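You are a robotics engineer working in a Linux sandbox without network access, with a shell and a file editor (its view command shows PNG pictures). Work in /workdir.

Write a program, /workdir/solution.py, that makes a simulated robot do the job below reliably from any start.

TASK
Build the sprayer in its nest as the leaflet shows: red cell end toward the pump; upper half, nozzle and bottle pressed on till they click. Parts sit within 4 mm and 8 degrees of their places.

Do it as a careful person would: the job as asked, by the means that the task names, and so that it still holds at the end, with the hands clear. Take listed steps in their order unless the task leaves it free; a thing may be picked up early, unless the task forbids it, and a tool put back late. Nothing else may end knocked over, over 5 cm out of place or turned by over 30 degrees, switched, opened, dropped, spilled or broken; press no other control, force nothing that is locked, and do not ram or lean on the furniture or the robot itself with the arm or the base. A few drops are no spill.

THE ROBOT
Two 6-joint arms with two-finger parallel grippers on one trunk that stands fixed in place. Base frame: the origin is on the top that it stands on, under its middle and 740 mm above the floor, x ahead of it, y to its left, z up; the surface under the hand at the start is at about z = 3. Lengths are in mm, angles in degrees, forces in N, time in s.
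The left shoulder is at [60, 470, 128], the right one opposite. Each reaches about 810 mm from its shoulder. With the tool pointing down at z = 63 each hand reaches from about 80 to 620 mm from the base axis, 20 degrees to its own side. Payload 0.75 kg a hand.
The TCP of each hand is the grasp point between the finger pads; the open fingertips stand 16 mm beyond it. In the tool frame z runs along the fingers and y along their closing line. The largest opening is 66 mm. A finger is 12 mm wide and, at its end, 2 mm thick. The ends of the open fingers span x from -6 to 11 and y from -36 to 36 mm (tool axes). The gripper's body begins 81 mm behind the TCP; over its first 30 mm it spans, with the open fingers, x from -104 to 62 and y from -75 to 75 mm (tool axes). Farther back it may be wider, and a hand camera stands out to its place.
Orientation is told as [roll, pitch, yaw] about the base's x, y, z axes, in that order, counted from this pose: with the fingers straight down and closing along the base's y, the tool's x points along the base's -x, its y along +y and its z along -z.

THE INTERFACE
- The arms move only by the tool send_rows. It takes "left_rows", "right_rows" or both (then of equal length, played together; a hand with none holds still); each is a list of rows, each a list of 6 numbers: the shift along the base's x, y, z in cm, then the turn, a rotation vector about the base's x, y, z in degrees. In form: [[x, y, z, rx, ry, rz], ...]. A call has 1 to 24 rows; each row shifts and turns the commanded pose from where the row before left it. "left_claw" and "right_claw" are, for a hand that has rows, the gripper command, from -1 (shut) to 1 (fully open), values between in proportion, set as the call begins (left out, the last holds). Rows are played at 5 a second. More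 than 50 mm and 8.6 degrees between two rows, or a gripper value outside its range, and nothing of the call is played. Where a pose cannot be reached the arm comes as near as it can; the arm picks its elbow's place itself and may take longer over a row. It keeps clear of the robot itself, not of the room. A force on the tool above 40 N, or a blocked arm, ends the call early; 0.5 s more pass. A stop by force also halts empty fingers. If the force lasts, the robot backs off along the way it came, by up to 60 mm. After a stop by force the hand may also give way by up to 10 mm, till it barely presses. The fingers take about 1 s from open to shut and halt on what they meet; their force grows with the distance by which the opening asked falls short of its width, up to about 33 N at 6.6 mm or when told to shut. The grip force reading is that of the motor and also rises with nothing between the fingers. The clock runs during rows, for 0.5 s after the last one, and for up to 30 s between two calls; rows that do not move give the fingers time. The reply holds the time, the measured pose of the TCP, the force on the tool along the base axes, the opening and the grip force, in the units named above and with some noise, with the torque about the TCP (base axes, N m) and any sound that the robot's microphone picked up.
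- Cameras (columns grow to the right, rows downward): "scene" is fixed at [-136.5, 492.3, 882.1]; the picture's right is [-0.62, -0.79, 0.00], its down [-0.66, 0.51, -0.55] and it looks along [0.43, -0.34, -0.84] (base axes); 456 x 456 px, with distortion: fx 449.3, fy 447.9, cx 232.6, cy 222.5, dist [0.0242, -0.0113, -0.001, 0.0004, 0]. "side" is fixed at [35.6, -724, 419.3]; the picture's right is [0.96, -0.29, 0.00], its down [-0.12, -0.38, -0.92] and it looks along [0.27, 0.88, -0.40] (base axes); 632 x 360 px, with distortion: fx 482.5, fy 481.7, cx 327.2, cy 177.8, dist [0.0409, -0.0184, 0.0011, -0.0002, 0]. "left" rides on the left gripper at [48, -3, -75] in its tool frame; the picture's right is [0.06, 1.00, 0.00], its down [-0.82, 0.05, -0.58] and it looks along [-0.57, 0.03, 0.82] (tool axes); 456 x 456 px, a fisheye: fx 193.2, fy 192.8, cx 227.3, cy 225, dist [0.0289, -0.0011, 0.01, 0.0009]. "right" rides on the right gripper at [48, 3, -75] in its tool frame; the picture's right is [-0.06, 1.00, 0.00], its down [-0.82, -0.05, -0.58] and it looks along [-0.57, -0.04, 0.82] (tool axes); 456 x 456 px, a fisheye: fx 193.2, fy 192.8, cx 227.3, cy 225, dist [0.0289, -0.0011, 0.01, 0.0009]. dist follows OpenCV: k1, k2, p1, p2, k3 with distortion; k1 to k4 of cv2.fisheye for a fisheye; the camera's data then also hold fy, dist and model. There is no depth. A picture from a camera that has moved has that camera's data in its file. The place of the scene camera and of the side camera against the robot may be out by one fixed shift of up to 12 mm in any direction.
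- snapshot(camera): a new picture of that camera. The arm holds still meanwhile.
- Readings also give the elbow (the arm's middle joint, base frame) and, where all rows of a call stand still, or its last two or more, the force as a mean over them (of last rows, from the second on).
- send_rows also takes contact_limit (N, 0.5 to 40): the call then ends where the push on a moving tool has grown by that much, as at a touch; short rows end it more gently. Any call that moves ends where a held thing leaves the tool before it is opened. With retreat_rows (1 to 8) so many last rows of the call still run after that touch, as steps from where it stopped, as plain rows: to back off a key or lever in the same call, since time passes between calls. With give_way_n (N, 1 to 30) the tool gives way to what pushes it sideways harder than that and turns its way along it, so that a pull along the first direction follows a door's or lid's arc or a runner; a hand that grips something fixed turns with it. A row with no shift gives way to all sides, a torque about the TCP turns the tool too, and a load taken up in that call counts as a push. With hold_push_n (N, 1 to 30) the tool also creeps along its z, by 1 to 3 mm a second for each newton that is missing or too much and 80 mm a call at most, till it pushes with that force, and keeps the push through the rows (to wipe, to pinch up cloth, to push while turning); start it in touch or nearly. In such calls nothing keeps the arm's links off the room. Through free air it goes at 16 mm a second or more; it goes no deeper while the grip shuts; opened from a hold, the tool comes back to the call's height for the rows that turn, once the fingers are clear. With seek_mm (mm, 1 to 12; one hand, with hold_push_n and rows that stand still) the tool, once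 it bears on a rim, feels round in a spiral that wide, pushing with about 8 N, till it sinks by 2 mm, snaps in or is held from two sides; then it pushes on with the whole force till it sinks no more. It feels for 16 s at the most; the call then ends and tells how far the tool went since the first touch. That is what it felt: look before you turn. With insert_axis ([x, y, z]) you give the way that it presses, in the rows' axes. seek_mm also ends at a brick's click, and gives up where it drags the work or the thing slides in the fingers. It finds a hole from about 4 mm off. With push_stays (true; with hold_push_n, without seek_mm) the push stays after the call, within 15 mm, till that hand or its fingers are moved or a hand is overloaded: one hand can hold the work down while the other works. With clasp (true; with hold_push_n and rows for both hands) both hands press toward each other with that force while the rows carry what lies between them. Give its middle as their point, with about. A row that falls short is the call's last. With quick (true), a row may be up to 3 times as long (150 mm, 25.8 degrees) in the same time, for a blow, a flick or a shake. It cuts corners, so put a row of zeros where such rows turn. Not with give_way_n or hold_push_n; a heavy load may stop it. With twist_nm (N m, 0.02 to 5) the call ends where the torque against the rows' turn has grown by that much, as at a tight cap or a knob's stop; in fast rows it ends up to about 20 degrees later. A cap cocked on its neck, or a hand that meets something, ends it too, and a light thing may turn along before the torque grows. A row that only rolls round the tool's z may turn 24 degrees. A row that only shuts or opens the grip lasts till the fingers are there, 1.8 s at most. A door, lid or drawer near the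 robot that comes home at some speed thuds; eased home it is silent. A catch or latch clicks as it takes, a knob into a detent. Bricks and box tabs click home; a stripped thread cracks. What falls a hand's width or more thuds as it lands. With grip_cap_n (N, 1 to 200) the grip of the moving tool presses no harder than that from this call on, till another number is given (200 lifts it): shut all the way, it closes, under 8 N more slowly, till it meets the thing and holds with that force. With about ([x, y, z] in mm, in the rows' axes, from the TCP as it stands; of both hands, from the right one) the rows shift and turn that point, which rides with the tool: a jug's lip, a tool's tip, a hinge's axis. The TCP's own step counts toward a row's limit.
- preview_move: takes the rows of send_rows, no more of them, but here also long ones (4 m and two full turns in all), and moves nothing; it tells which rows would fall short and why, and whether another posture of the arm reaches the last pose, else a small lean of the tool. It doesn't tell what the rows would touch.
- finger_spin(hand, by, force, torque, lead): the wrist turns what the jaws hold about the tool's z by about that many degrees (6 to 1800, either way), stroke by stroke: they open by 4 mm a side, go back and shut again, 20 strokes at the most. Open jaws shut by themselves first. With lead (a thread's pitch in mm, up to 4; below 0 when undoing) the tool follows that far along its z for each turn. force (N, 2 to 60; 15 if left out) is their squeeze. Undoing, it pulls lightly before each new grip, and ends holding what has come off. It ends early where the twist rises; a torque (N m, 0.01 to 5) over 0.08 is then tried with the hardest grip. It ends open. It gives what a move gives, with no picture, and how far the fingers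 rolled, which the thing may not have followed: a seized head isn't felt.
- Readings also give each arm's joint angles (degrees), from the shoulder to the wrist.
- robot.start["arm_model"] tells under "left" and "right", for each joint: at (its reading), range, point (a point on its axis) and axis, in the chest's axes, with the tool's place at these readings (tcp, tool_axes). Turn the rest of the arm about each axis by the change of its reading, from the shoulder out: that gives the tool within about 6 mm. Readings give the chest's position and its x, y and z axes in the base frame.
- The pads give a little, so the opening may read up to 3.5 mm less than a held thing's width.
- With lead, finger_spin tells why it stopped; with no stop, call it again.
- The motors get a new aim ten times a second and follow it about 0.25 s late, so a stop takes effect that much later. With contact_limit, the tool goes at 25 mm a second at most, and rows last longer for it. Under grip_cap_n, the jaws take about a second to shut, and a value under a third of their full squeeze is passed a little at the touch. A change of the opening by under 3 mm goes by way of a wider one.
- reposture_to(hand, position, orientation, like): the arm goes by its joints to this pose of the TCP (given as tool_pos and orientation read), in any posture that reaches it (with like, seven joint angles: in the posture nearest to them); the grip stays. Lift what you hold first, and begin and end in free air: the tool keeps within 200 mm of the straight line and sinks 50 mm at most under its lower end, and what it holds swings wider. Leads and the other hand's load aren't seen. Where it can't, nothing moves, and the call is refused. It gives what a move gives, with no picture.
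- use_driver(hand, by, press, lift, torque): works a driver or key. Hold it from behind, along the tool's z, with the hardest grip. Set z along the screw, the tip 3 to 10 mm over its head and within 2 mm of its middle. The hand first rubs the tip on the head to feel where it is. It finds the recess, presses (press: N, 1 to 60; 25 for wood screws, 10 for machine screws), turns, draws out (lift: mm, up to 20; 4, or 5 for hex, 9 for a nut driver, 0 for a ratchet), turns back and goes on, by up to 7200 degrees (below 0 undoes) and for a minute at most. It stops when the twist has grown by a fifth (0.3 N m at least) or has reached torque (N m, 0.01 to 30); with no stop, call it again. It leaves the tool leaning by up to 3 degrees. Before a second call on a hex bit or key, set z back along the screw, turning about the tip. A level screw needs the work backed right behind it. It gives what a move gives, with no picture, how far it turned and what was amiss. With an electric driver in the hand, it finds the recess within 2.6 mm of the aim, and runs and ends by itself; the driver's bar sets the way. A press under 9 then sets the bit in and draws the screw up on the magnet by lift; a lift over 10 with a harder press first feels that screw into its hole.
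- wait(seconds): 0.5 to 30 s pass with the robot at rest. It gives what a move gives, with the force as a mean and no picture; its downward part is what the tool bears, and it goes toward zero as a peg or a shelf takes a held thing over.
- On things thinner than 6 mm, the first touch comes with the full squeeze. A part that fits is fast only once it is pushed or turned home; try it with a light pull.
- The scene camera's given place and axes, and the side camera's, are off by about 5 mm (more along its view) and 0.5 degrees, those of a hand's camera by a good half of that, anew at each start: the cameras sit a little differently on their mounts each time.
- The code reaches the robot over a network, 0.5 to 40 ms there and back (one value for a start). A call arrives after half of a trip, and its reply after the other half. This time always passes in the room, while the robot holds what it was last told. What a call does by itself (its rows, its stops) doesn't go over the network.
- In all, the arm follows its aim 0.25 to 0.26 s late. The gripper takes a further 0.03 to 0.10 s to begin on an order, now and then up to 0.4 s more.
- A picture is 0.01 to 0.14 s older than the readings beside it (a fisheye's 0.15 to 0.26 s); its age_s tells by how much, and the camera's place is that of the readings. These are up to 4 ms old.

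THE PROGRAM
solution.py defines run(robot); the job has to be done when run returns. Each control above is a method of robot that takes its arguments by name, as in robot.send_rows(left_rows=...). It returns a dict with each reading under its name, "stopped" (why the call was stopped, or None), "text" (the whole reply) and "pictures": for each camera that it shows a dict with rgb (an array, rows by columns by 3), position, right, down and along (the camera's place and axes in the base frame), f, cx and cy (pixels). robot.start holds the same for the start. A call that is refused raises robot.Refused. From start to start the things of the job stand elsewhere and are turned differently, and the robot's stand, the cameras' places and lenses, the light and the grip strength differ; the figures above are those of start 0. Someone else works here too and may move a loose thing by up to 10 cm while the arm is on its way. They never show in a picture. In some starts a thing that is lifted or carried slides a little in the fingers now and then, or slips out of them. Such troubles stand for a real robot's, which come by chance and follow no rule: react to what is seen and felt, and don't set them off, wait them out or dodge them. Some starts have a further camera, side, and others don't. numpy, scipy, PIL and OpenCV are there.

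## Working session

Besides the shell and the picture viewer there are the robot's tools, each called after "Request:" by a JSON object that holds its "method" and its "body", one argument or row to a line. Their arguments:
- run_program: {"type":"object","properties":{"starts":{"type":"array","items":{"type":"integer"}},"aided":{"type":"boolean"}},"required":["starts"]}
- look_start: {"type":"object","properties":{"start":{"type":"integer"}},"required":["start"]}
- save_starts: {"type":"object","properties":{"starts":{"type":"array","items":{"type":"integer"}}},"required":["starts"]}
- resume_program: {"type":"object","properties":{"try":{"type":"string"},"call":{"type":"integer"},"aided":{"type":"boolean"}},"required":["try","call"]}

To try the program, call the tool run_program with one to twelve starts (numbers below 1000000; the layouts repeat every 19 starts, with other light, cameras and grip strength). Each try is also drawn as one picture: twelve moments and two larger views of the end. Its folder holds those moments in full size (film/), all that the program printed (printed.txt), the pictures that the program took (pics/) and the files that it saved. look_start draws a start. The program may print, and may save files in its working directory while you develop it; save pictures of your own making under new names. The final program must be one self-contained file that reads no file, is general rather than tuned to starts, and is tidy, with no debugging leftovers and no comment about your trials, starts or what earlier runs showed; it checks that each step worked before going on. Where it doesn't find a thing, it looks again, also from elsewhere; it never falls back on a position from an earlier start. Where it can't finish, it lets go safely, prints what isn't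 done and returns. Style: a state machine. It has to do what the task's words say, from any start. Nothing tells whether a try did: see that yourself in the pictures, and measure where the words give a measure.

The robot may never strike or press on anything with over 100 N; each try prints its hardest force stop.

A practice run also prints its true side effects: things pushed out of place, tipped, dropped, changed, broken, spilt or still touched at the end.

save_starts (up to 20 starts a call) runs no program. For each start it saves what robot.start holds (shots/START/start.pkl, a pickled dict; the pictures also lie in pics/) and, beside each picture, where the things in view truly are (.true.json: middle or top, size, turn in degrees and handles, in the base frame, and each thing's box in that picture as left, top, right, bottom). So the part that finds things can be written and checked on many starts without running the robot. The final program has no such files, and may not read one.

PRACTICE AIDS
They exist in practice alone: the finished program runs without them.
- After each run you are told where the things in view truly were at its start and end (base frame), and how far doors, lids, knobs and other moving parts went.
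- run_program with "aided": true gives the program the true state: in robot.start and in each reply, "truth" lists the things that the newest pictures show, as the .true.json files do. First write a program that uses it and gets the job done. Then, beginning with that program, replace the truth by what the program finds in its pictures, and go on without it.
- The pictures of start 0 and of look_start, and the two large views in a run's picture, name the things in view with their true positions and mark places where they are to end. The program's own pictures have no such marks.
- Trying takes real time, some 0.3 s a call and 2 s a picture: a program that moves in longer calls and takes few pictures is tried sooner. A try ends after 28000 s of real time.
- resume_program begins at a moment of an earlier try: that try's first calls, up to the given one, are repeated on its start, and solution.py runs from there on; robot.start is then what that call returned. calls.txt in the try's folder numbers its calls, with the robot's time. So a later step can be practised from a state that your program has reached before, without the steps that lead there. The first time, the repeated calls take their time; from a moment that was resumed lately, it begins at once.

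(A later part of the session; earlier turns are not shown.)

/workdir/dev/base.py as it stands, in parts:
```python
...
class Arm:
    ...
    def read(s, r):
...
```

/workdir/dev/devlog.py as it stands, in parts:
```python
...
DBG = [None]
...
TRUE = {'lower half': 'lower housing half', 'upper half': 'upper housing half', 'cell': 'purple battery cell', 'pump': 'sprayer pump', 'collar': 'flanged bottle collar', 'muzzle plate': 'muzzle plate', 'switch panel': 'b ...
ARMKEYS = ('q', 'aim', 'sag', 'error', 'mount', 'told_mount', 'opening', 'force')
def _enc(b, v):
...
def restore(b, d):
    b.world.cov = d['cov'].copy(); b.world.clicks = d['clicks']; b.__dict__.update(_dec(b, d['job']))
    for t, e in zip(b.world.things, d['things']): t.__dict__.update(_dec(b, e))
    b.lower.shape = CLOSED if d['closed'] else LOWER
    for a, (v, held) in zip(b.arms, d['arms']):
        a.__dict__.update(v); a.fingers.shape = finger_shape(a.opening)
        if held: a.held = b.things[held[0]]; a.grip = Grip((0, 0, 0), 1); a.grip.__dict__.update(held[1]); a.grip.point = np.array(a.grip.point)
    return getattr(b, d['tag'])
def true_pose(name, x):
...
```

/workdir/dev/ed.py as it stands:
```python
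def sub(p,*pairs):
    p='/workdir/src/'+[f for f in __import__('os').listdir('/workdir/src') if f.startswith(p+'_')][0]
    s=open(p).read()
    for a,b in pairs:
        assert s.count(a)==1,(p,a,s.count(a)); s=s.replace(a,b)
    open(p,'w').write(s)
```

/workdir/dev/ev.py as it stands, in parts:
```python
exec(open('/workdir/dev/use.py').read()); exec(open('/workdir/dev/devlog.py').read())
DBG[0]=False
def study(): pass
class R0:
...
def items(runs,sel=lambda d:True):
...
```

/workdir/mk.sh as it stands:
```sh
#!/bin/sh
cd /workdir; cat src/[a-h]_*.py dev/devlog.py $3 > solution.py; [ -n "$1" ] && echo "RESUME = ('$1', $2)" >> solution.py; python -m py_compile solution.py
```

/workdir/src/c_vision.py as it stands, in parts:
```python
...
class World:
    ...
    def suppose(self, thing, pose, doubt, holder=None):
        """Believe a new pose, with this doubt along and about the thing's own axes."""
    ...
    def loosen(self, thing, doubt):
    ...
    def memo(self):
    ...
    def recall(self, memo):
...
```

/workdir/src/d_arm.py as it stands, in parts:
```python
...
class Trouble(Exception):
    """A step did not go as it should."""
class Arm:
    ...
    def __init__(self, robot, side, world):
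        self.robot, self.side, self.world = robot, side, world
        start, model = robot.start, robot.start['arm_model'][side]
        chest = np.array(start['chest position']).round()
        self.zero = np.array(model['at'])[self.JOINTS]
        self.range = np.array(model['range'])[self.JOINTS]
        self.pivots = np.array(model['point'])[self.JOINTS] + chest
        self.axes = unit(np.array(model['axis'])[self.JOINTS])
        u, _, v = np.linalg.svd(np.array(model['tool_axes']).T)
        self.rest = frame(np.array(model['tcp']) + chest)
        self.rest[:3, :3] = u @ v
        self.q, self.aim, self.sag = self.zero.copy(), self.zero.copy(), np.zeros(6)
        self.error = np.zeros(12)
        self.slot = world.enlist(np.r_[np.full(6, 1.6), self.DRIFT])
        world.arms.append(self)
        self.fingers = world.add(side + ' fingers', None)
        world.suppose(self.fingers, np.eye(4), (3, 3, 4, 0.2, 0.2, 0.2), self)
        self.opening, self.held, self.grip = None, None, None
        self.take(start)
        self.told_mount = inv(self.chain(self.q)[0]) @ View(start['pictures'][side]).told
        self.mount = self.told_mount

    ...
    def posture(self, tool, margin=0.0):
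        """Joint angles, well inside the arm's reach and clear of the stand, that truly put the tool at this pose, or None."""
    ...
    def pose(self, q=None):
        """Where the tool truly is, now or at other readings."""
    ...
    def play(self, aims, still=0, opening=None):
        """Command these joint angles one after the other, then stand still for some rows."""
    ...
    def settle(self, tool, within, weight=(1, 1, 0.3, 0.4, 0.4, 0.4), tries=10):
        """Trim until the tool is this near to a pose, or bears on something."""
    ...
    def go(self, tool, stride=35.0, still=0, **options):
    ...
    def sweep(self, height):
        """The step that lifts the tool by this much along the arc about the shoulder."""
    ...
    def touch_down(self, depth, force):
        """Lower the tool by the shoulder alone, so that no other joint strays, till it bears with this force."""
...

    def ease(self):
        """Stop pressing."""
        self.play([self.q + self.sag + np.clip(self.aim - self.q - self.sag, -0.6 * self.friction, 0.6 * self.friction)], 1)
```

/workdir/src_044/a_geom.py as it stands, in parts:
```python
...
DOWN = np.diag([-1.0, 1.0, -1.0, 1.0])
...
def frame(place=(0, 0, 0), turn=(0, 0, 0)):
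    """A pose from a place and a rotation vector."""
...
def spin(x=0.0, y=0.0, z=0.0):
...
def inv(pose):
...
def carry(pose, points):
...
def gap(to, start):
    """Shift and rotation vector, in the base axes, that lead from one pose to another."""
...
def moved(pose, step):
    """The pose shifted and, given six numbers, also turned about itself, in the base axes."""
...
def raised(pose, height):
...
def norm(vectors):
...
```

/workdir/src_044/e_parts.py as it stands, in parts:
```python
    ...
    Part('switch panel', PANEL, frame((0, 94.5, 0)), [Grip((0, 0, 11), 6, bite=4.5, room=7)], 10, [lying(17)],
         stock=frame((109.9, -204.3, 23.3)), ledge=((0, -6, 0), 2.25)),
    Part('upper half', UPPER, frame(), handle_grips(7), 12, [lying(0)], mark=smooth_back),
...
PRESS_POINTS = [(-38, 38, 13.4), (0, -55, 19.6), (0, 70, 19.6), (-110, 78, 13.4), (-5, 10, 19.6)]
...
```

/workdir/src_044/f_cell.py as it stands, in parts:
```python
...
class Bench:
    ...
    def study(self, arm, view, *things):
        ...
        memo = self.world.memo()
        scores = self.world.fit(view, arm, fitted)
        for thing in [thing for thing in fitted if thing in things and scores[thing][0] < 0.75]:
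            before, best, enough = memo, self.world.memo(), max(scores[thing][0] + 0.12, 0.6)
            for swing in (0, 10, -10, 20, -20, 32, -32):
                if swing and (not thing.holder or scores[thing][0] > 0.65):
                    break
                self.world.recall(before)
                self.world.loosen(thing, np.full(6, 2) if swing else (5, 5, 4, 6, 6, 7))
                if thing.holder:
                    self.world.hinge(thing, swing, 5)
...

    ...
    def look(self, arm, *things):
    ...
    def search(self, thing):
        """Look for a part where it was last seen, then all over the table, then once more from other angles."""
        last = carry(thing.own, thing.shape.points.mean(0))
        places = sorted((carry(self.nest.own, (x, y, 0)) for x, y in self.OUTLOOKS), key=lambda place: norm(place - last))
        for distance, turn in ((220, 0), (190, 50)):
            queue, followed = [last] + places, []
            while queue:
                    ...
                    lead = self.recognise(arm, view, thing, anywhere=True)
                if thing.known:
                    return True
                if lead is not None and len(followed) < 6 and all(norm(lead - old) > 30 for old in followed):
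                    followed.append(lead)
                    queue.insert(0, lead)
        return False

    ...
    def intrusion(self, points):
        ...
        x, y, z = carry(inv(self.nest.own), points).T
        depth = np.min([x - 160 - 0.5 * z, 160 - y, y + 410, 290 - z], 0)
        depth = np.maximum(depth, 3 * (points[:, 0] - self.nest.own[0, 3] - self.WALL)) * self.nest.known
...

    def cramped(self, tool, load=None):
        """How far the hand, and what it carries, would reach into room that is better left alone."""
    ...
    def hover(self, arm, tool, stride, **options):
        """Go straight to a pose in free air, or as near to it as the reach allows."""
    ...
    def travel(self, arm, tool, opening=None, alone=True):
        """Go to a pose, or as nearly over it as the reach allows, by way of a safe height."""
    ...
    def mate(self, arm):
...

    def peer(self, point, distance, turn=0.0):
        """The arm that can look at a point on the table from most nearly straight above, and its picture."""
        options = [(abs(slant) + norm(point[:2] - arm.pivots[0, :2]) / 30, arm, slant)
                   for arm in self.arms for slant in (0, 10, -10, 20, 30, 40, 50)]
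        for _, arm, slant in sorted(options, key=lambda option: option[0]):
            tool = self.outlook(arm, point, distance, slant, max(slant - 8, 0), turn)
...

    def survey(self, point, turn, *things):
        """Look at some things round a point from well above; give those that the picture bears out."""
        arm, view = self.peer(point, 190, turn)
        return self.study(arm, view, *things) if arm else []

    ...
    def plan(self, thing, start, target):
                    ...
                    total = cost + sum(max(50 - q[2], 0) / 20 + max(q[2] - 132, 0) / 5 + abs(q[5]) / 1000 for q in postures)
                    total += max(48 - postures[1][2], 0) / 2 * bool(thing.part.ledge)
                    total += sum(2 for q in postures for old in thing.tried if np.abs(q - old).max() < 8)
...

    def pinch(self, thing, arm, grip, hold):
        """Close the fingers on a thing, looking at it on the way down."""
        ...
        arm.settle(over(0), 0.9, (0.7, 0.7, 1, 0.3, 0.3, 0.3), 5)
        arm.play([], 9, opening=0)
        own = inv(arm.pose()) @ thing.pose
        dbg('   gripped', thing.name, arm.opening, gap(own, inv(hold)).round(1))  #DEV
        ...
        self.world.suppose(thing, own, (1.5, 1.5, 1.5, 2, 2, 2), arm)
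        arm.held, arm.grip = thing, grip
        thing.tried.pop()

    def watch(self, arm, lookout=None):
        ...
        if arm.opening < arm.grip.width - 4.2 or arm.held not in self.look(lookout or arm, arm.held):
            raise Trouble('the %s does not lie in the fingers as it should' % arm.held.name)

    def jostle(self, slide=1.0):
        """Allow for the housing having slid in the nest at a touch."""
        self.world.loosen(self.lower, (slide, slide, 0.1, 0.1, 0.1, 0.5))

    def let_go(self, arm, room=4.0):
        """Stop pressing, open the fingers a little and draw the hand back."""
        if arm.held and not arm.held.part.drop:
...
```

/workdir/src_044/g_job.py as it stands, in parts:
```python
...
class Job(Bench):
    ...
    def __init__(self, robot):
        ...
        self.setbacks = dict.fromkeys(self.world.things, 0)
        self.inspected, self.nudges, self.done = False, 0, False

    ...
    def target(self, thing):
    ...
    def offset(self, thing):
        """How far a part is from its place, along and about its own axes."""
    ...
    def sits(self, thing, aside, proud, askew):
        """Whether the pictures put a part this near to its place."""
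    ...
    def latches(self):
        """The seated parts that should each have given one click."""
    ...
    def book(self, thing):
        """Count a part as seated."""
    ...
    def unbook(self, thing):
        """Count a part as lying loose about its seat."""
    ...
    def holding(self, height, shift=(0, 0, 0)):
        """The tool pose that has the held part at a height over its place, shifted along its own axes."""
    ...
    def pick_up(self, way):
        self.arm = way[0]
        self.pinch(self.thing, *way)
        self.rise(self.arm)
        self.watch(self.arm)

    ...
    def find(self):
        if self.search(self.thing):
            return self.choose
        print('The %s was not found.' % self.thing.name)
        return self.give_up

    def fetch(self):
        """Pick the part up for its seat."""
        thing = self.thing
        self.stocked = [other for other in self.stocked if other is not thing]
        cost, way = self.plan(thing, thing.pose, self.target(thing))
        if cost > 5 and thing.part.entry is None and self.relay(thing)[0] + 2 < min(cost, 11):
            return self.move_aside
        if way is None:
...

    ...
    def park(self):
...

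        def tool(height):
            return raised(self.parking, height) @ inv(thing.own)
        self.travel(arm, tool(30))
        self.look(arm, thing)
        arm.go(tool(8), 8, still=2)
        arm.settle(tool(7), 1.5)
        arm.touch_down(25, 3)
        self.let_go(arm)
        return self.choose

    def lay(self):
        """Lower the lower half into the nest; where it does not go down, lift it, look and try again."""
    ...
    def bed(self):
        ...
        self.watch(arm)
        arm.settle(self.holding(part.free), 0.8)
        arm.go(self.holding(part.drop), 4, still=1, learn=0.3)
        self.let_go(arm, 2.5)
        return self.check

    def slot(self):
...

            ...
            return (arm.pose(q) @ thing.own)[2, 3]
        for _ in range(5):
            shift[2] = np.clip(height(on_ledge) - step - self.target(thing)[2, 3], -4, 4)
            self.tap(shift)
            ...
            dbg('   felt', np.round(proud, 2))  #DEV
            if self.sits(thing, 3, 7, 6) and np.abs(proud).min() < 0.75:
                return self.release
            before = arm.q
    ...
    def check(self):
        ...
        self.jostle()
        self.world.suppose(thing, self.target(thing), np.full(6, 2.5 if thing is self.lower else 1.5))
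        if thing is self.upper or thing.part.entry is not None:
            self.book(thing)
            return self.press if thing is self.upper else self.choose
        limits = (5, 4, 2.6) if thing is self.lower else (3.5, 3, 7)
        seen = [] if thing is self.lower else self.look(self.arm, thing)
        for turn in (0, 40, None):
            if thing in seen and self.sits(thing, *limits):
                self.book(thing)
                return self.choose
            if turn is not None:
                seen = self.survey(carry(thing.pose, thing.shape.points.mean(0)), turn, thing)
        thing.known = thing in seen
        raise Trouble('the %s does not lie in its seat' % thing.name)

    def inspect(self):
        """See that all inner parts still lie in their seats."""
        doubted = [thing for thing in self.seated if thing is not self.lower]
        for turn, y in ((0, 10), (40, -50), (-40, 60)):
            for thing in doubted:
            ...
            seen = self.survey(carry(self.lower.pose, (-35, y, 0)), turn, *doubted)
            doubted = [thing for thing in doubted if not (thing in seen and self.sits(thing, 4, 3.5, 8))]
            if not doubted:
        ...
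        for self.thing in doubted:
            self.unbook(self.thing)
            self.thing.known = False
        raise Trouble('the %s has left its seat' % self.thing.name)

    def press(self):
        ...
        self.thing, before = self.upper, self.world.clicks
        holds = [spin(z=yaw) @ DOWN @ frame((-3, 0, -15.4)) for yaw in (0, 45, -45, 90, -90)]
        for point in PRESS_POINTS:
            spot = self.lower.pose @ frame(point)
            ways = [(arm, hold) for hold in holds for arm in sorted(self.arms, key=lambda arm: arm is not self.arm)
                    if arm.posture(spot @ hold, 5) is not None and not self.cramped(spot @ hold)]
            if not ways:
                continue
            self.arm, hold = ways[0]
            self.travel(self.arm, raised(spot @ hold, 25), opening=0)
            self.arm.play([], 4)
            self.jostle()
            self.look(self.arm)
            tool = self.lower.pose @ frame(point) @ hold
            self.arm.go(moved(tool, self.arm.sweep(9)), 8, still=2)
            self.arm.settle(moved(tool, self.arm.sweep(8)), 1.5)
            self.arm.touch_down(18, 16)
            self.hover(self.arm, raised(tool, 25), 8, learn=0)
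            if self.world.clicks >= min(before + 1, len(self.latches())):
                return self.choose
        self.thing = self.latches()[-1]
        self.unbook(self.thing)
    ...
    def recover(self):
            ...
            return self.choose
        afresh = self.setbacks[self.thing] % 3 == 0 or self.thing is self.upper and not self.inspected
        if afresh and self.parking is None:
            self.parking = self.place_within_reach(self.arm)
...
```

```bash
cd /workdir; python - <<'E'
exec(open('/workdir/dev/ed.py').read())
sub('d',("""    def ease(self):
        \"\"\"Stop pressing.\"\"\"
        self.play([self.q + self.sag + np.clip(self.aim - self.q - self.sag, -0.6 * self.friction, 0.6 * self.friction)], 1)
""","""    def ease(self, still=1, opening=None):
        \"\"\"Stop pressing.\"\"\"
        slack = np.clip(self.aim - self.q - self.sag, -0.6 * self.friction, 0.6 * self.friction)
        self.play([self.q + self.sag + slack], still, opening)
"""),("self.opening, self.held, self.grip = None, None, None","self.opening, self.held, self.grip, self.hold = None, None, None, None"))
sub('e',("ledge=((0, -6, 0), 2.25)","ledge=((0, 5, 0), 2.25)"))
sub('f',("np.min([x - 160 - 0.5 * z, 160 - y, y + 410, 290 - z], 0)","np.min([x - 145 - 0.5 * z, 180 - y, y + 430, 290 - z], 0)"),
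("""        for thing in [thing for thing in fitted if thing in things and scores[thing][0] < 0.75]:
            before, best, enough = memo, self.world.memo(), max(scores[thing][0] + 0.12, 0.6)
            for swing in (0, 10, -10, 20, -20, 32, -32):
                if swing and (not thing.holder or scores[thing][0] > 0.65):
                    break
                self.world.recall(before)
                self.world.loosen(thing, np.full(6, 2) if swing else (5, 5, 4, 6, 6, 7))
""","""        for thing in fitted[1:]:
            if scores[thing][0] > (0.75 if thing in things else 0.62) or thing not in things and scores[thing][1] < 0.25:
                continue
            before, best, enough = memo, self.world.memo(), max(scores[thing][0] + 0.12, 0.6)
            for swing in (0, 6, -6, 12, -12, 19, -19, 26, -26, 34, -34):
                if swing and (not thing.holder or scores[thing][0] > 0.65):
                    break
                self.world.recall(before)
                self.world.loosen(thing, np.full(6, 3) if swing or thing not in things else (5, 5, 4, 6, 6, 7))
"""),
("""    def peer(self, point, distance, turn=0.0):
        \"\"\"The arm that can look at a point on the table from most nearly straight above, and its picture.\"\"\"
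        options = [(abs(slant) + norm(point[:2] - arm.pivots[0, :2]) / 30, arm, slant)
                   for arm in self.arms for slant in (0, 10, -10, 20, 30, 40, 50)]
""","""    def peer(self, point, distance, turn=0.0, wanted=0.0):
        \"\"\"The arm that can look at a point on the table from most nearly the wanted slant, and its picture.\"\"\"
        options = [(abs(slant - wanted) + norm(point[:2] - arm.pivots[0, :2]) / 30, arm, slant)
                   for arm in self.arms for slant in (0, 10, -10, 22, 30, 40, 50)]
"""),
("""    def survey(self, point, turn, *things):
        \"\"\"Look at some things round a point from well above; give those that the picture bears out.\"\"\"
        arm, view = self.peer(point, 190, turn)
""","""    def survey(self, point, turn, *things, slant=0.0):
        \"\"\"Look at some things round a point from above; give those that the picture bears out.\"\"\"
        arm, view = self.peer(point, 190 - slant, turn, slant)
"""),
("total += max(48 - postures[1][2], 0) / 2 * bool(thing.part.ledge)","total += max(46 - postures[1][2], 0) / 2 * (thing.part.entry is None)"),
("""        arm.play([], 9, opening=0)
        own =""","""        arm.ease(9, opening=0)
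        own ="""),
("arm.held, arm.grip = thing, grip","arm.held, arm.grip, arm.hold = thing, grip, inv(own)"),
("""            raise Trouble('the %s does not lie in the fingers as it should' % arm.held.name)
""","""            raise Trouble('the %s does not lie in the fingers as it should' % arm.held.name)
        if self.dangles(arm):
            raise Trouble('the %s has swung in the fingers' % arm.held.name)

    def dangles(self, arm):
        \"\"\"Whether a held housing half has swung so far between the pads that it has to be taken afresh.\"\"\"
        return arm.held in (self.lower, self.upper) and norm(gap(arm.held.own, inv(arm.hold))[3:]) > 14
"""),
("""    def jostle(self, slide=1.0):""","""    def poke(self, point, force, first):
        \"\"\"Bear with shut fingertips on a point, given in the lower half's frame. Gives the arm; None if neither reaches.\"\"\"
        holds = [frame(point, (0, 0, yaw)) @ DOWN @ frame((-3, 0, -15.4)) for yaw in (0, 45, -45, 90, -90)]
        for hold in holds:
            for arm in (first, self.mate(first)):
                tool = self.lower.pose @ hold
                if arm.posture(tool, 5) is not None and not self.cramped(tool):
                    self.travel(arm, raised(tool, 25), opening=0)
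                    arm.play([], 4)
                    self.jostle()
                    self.look(arm)
                    tool = self.lower.pose @ hold
                    arm.go(moved(tool, arm.sweep(9)), 8, still=2)
                    arm.settle(moved(tool, arm.sweep(8)), 1.2)
                    arm.touch_down(18, force)
                    return arm
        return None

    def jostle(self, slide=1.0):"""))
sub('g',("""        if self.search(self.thing):
            return self.choose
""","""        thing = self.thing
        if self.search(thing):
            due = self.lower in self.seated and (thing.part.drop or thing.part.ledge) and thing not in self.spurned
            return self.check if due and self.sits(thing, 6, 8, 15) else self.choose
"""),
("""        def tool(height):
            return raised(self.parking, height) @ inv(thing.own)
        self.travel(arm, tool(30))
        self.look(arm, thing)
        arm.go(tool(8), 8, still=2)
        arm.settle(tool(7), 1.5)
        arm.touch_down(25, 3)
        self.let_go(arm)
        return self.choose
""","""        def tool(height):
            return raised(self.parking, height) @ (arm.hold if self.dangles(arm) else inv(thing.own))
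        self.travel(arm, tool(65 if self.dangles(arm) else 30))
        self.look(arm, thing)
        arm.go(tool(8), 8, still=2)
        arm.settle(tool(7), 1.5)
        arm.touch_down(25, 3)
        self.let_go(arm)
        self.world.suppose(thing, self.parking, (2, 2, 1, 1, 1, 2))
        return self.choose
"""),
("""        arm.settle(self.holding(part.free), 0.8)
        arm.go(self.holding(part.drop), 4, still=1, learn=0.3)
        self.let_go(arm, 2.5)
        return self.check
""","""        arm.settle(moved(self.holding(part.drop), arm.sweep(3)), 0.5, (1, 1, 0.3, 0.2, 0.2, 0.3))
        arm.touch_down(self.offset(self.thing)[2] - part.drop - 0.7, 2)
        self.let_go(arm, 2.5)
        return self.check

    def tamp(self):
        \"\"\"Rub a cell or pump that has come to rest on a rim along its bed, till it drops in.\"\"\"
        thing, off = self.thing, self.offset(self.thing)
        self.tamps += 1
        top = raised(thing.pose, thing.shape.points[:, 2].max())[:3, 3]
        arm = self.poke(carry(inv(self.lower.pose), top), 6, self.arm)
        if arm:
            downhill = self.target(thing)[:3, 0] * np.sign(off[4] - off[0])
            arm.go(moved(arm.pose(), 4 * downhill - [0, 0, 3]), 2, still=2, learn=0)
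            arm.ease()
            self.hover(arm, raised(arm.pose(), 8), 4, learn=0)
            self.hover(arm, raised(arm.pose(), 25), 15, still=4, opening=66)
            self.arm = arm
        return self.check
"""),
("""            if self.sits(thing, 3, 7, 6) and np.abs(proud).min() < 0.75:
""","""            if self.sits(thing, 3, 7 if np.abs(proud).min() < 0.75 else 1 if proud[0] < 0 else -9, 6):
"""),
("""        self.world.suppose(thing, self.target(thing), np.full(6, 2.5 if thing is self.lower else 1.5))
""","""        self.world.suppose(thing, self.target(thing), (2.5, 2.5, 3, 6, 6, 4) if thing.part.drop else np.full(6, 2))
"""),
("""        limits = (5, 4, 2.6) if thing is self.lower else (3.5, 3, 7)
        seen = [] if thing is self.lower else self.look(self.arm, thing)
        for turn in (0, 40, None):
            if thing in seen and self.sits(thing, *limits):
                self.book(thing)
                return self.choose
            if turn is not None:
                seen = self.survey(carry(thing.pose, thing.shape.points.mean(0)), turn, thing)
        thing.known = thing in seen
        raise Trouble""","""        limits = (5, 4, 2.6) if thing is self.lower else (4.2, 2.7, 7) if thing.part.drop else (3.5, 3, 7)
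        seen = [] if thing is self.lower else self.look(self.arm, thing)
        for turn in (0, 40, None):
            if thing in seen and (turn != 0 or thing.part.ledge) and self.sits(thing, *limits):
                self.book(thing)
                return self.choose
            if turn is not None:
                seen = self.survey(carry(thing.pose, thing.shape.points.mean(0)), turn, thing, slant=22 * bool(thing.part.drop))
        thing.known = thing in seen
        if thing.known and thing.part.drop and self.tamps < 2 and self.sits(thing, 6, 9, 16):
            return self.tamp
        self.spurned.append(thing)
        raise Trouble"""),
("""        holds = [spin(z=yaw) @ DOWN @ frame((-3, 0, -15.4)) for yaw in (0, 45, -45, 90, -90)]
        for point in PRESS_POINTS:
            spot = self.lower.pose @ frame(point)
            ways = [(arm, hold) for hold in holds for arm in sorted(self.arms, key=lambda arm: arm is not self.arm)
                    if arm.posture(spot @ hold, 5) is not None and not self.cramped(spot @ hold)]
            if not ways:
                continue
            self.arm, hold = ways[0]
            self.travel(self.arm, raised(spot @ hold, 25), opening=0)
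            self.arm.play([], 4)
            self.jostle()
            self.look(self.arm)
            tool = self.lower.pose @ frame(point) @ hold
            self.arm.go(moved(tool, self.arm.sweep(9)), 8, still=2)
            self.arm.settle(moved(tool, self.arm.sweep(8)), 1.5)
            self.arm.touch_down(18, 16)
            self.hover(self.arm, raised(tool, 25), 8, learn=0)
            if self.world.clicks >= min(before + 1, len(self.latches())):
                return self.choose
""","""        for point in PRESS_POINTS:
            arm = self.poke(point, 16, self.arm)
            if arm:
                self.arm = arm
                self.hover(arm, raised(arm.pose(), 25), 8, learn=0)
                if self.world.clicks >= min(before + 1, len(self.latches())):
                    return self.choose
"""),
("self.inspected, self.nudges, self.done = False, 0, False","self.inspected, self.nudges, self.tamps, self.spurned, self.done = False, 0, 0, [], False"),
("""        self.arm = way[0]
        self.pinch(self.thing, *way)
""","""        self.arm = way[0]
        self.pinch(self.thing, *way)
        self.tamps, self.spurned = 0, []
"""),
("""        afresh = self.setbacks[self.thing] % 3 == 0 or self.thing is self.upper and not self.inspected
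""","""        afresh = self.setbacks[self.thing] % 3 == 0 or self.dangles(self.arm) or self.thing is self.upper and not self.inspected
"""),
("""            self.unbook(self.thing)
            self.thing.known = False
""","""            self.unbook(self.thing)
            self.thing.known = False
"""))
E
sed -i "s/'opening', 'force')/'opening', 'force', 'hold')/" dev/devlog.py
python - <<'E'
s=open('/workdir/dev/devlog.py').read()
s=s.replace("a.grip.point = np.array(a.grip.point)\n","a.grip.point = np.array(a.grip.point); a.hold = inv(a.held.own) if a.hold is None else a.hold\n")
open('/workdir/dev/devlog.py','w').write(s)
E
grep -n "place_within_reach" -A5 src/g_job.py | head -8
```

```text
104:    def place_within_reach(self, arm):
105-        """A free place that the arm can reach with what it holds, or None."""
106-        poses = (pose for _, pose in zip(range(200), self.free_places(arm.held)))
107-        tools = ((pose, pose @ inv(arm.held.own)) for pose in poses)
108-        return next((pose for pose, tool in tools if arm.posture(tool, 3) is not None and self.cramped(tool) < 20), None)
109-
--
475:            self.parking = self.place_within_reach(self.arm)
```

```bash
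cd /workdir; python - <<'E'
exec(open('/workdir/dev/ed.py').read())
sub('f',("""    def poke(self""","""    def carriage(self, arm):
        \"\"\"The tool's pose in the held part's frame when that is put down; a dangling part rights itself as it lands.\"\"\"
        return arm.hold if self.dangles(arm) else inv(arm.held.own)

    def poke(self"""),
("""                if thing.known:
                    return True
""","""                if thing.known:
                    return arm
"""),("""                    queue.insert(0, lead)
        return False""","""                    queue.insert(0, lead)
        return None"""),
('''"""Look for a part where it was last seen, then all over the table, then once more from other angles."""''',
'''"""Look for a part where it was last seen, then all over the table, then once more from other angles.

        Gives the arm that saw it, or None.
        """'''))
sub('g',("(arm.hold if self.dangles(arm) else inv(thing.own))","self.carriage(arm)"),
("pose @ inv(arm.held.own)) for pose","pose @ self.carriage(arm)) for pose"),
("""        thing = self.thing
        if self.search(thing):
            due = self.lower in self.seated and (thing.part.drop or thing.part.ledge) and thing not in self.spurned
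            return self.check if due and self.sits(thing, 6, 8, 15) else self.choose
        print('The %s was not found.' % self.thing.name)
        return self.give_up
""","""        \"\"\"Find the part; a cell or pump that has fallen into its bed need not be taken out again.\"\"\"
        thing, self.arm = self.thing, self.search(self.thing)
        if self.arm is None:
            print('The %s was not found.' % thing.name)
            return self.give_up
        unchecked = self.lower in self.seated and thing.part.drop and thing not in self.verdicts
        return self.check if unchecked and self.sits(thing, 6, 9, 16) else self.choose
"""),
("""        for _ in range(5):
            shift[2] = np.clip(height""","""        for attempt in range(5):
            shift[2] = np.clip(height"""),
("""            if self.sits(thing, 3, 7 if np.abs(proud).min() < 0.75 else 1 if proud[0] < 0 else -9, 6):
""","""            looks_in = self.offset(thing)[2] < 0.45 * step and (proud[0] < 0 or attempt > 1)
            if self.sits(thing, 3, 7, 6) and (np.abs(proud).min() < 0.75 or looks_in):
"""),
("""self.sits(thing, *limits):
                self.book(thing)
""","""self.sits(thing, *limits):
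                self.book(thing)
                self.verdicts[thing] = True
"""),
("self.spurned.append(thing)","self.verdicts[thing] = False"),
("self.tamps, self.spurned = 0, []","self.tamps, self.verdicts = 0, {}"),
("self.nudges, self.tamps, self.spurned, self.done = False, 0, 0, [], False","self.nudges, self.tamps, self.verdicts, self.done = False, 0, 0, {}, False"),
("""        doubted = [thing for thing in self.seated if thing is not self.lower]
        for turn, y""","""        doubted = [thing for thing in self.seated if thing is not self.lower and not self.verdicts.get(thing)]
        for turn, y"""),
("self.sits(thing, 4, 3.5, 8))]","self.sits(thing, 4.5, 3.5, 8))]"))
E
cat > dev/ev3.py <<'E'
exec(open('/workdir/dev/ev.py').read())
DBG[0]=None
for b,arm,v,d in items(['044_start33'],lambda d:46<=d['i']<=72 or 412<d['i']<445):
    R0.log=[0]*(d['i']+1)
    arm.hold=inv(arm.held.own); t0=time.time()
    b.study(arm,v,*[b.things[n] for n in d['things']]); print(round(time.time()-t0,1),gap(arm.held.own,inv(arm.hold)).round(1))
E
python dev/ev3.py
```

```text
   widened lower half -19 (0.20437956204379562, 0.5150375939849624)
   look 46 l lower half 0.74/0.37
0.6 [ 12.9   5.4 -24.7   1.2 -22.5  -4.2]
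   widened lower half -12 (0.2857142857142857, 0.42424242424242425)
   look 48 l nest 0.81/0.17 lower half 0.84/0.35
0.5 [  6.6  -1.4  -2.7  -1.4 -10.5   0.9]
   widened lower half -12 (0.2980769230769231, 0.4)
   look 54 l nest 0.85/0.18 lower half 0.82/0.35
0.5 [  6.6  -1.4  -2.7  -1.4 -10.5   0.9]
   widened lower half -12 (0.2818181818181818, 0.41825095057034223)
   look 60 l nest 0.84/0.21 lower half 0.86/0.35
0.5 [  6.3  -1.5  -2.7  -1.5 -10.3   0.9]
   widened lower half -12 (0.30275229357798167, 0.40671641791044777)
   look 64 l nest 0.85/0.20 lower half 0.85/0.35
0.5 [  6.4  -1.8  -2.3  -1.7 -10.1   1.2]
   widened lower half -12 (0.330188679245283, 0.40458015267175573)
   look 68 l nest 0.85/0.20 lower half 0.83/0.34
0.5 [  6.4  -2.   -2.1  -1.7 -10.    1.3]
   widened lower half -12 (0.3392857142857143, 0.41947565543071164)
   look 72 l nest 0.87/0.21 lower half 0.83/0.35
0.5 [ 6.2 -1.9 -2.1 -1.6 -9.9  1.4]
   widened lower half 0 (0.48623853211009177, 0.5117370892018779)
   look 414 l nest 0.94/0.19 lower half 0.86/0.53 switch panel 0.97/0.59
0.2 [-0.   0.1  0.   0.1 -0.7 -0.1]
   widened lower half 0 (0.40217391304347827, 0.39826839826839827)
   look 417 l nest 1.00/0.10 lower half 0.82/0.41 switch panel 0.94/0.59
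0.2 [-0.  -0.1  0.1  0.1 -0.7  0.2]
   widened lower half 0 (0.4392523364485981, 0.5071090047393365)
   look 427 l nest 1.00/0.12 lower half 0.84/0.51 switch panel 1.00/0.57
0.2 [-0.   0.   0.1 -0.1 -0.7 -0. ]
   widened lower half 0 (0.43010752688172044, 0.41517857142857145)
   look 430 l nest 1.00/0.10 lower half 0.80/0.41 switch panel 1.00/0.57
0.2 [-0.   0.1  0.1 -0.1 -0.6  0.1]
   widened lower half 0 (0.6, 0.5299539170506913)
   look 441 l nest 0.97/0.12 lower half 0.85/0.50 switch panel 0.97/0.59
0.2 [-0.1 -0.   0.2 -0.1 -0.9 -0.1]
   widened lower half 0 (0.5161290322580645, 0.40086206896551724)
   look 444 l nest 1.00/0.09 lower half 0.82/0.41 switch panel 0.94/0.59
0.2 [-0.2  0.1  0.2 -0.1 -0.1  0.1]
```

```bash
cd /workdir; ./mk.sh
```

```text
(no output)
```

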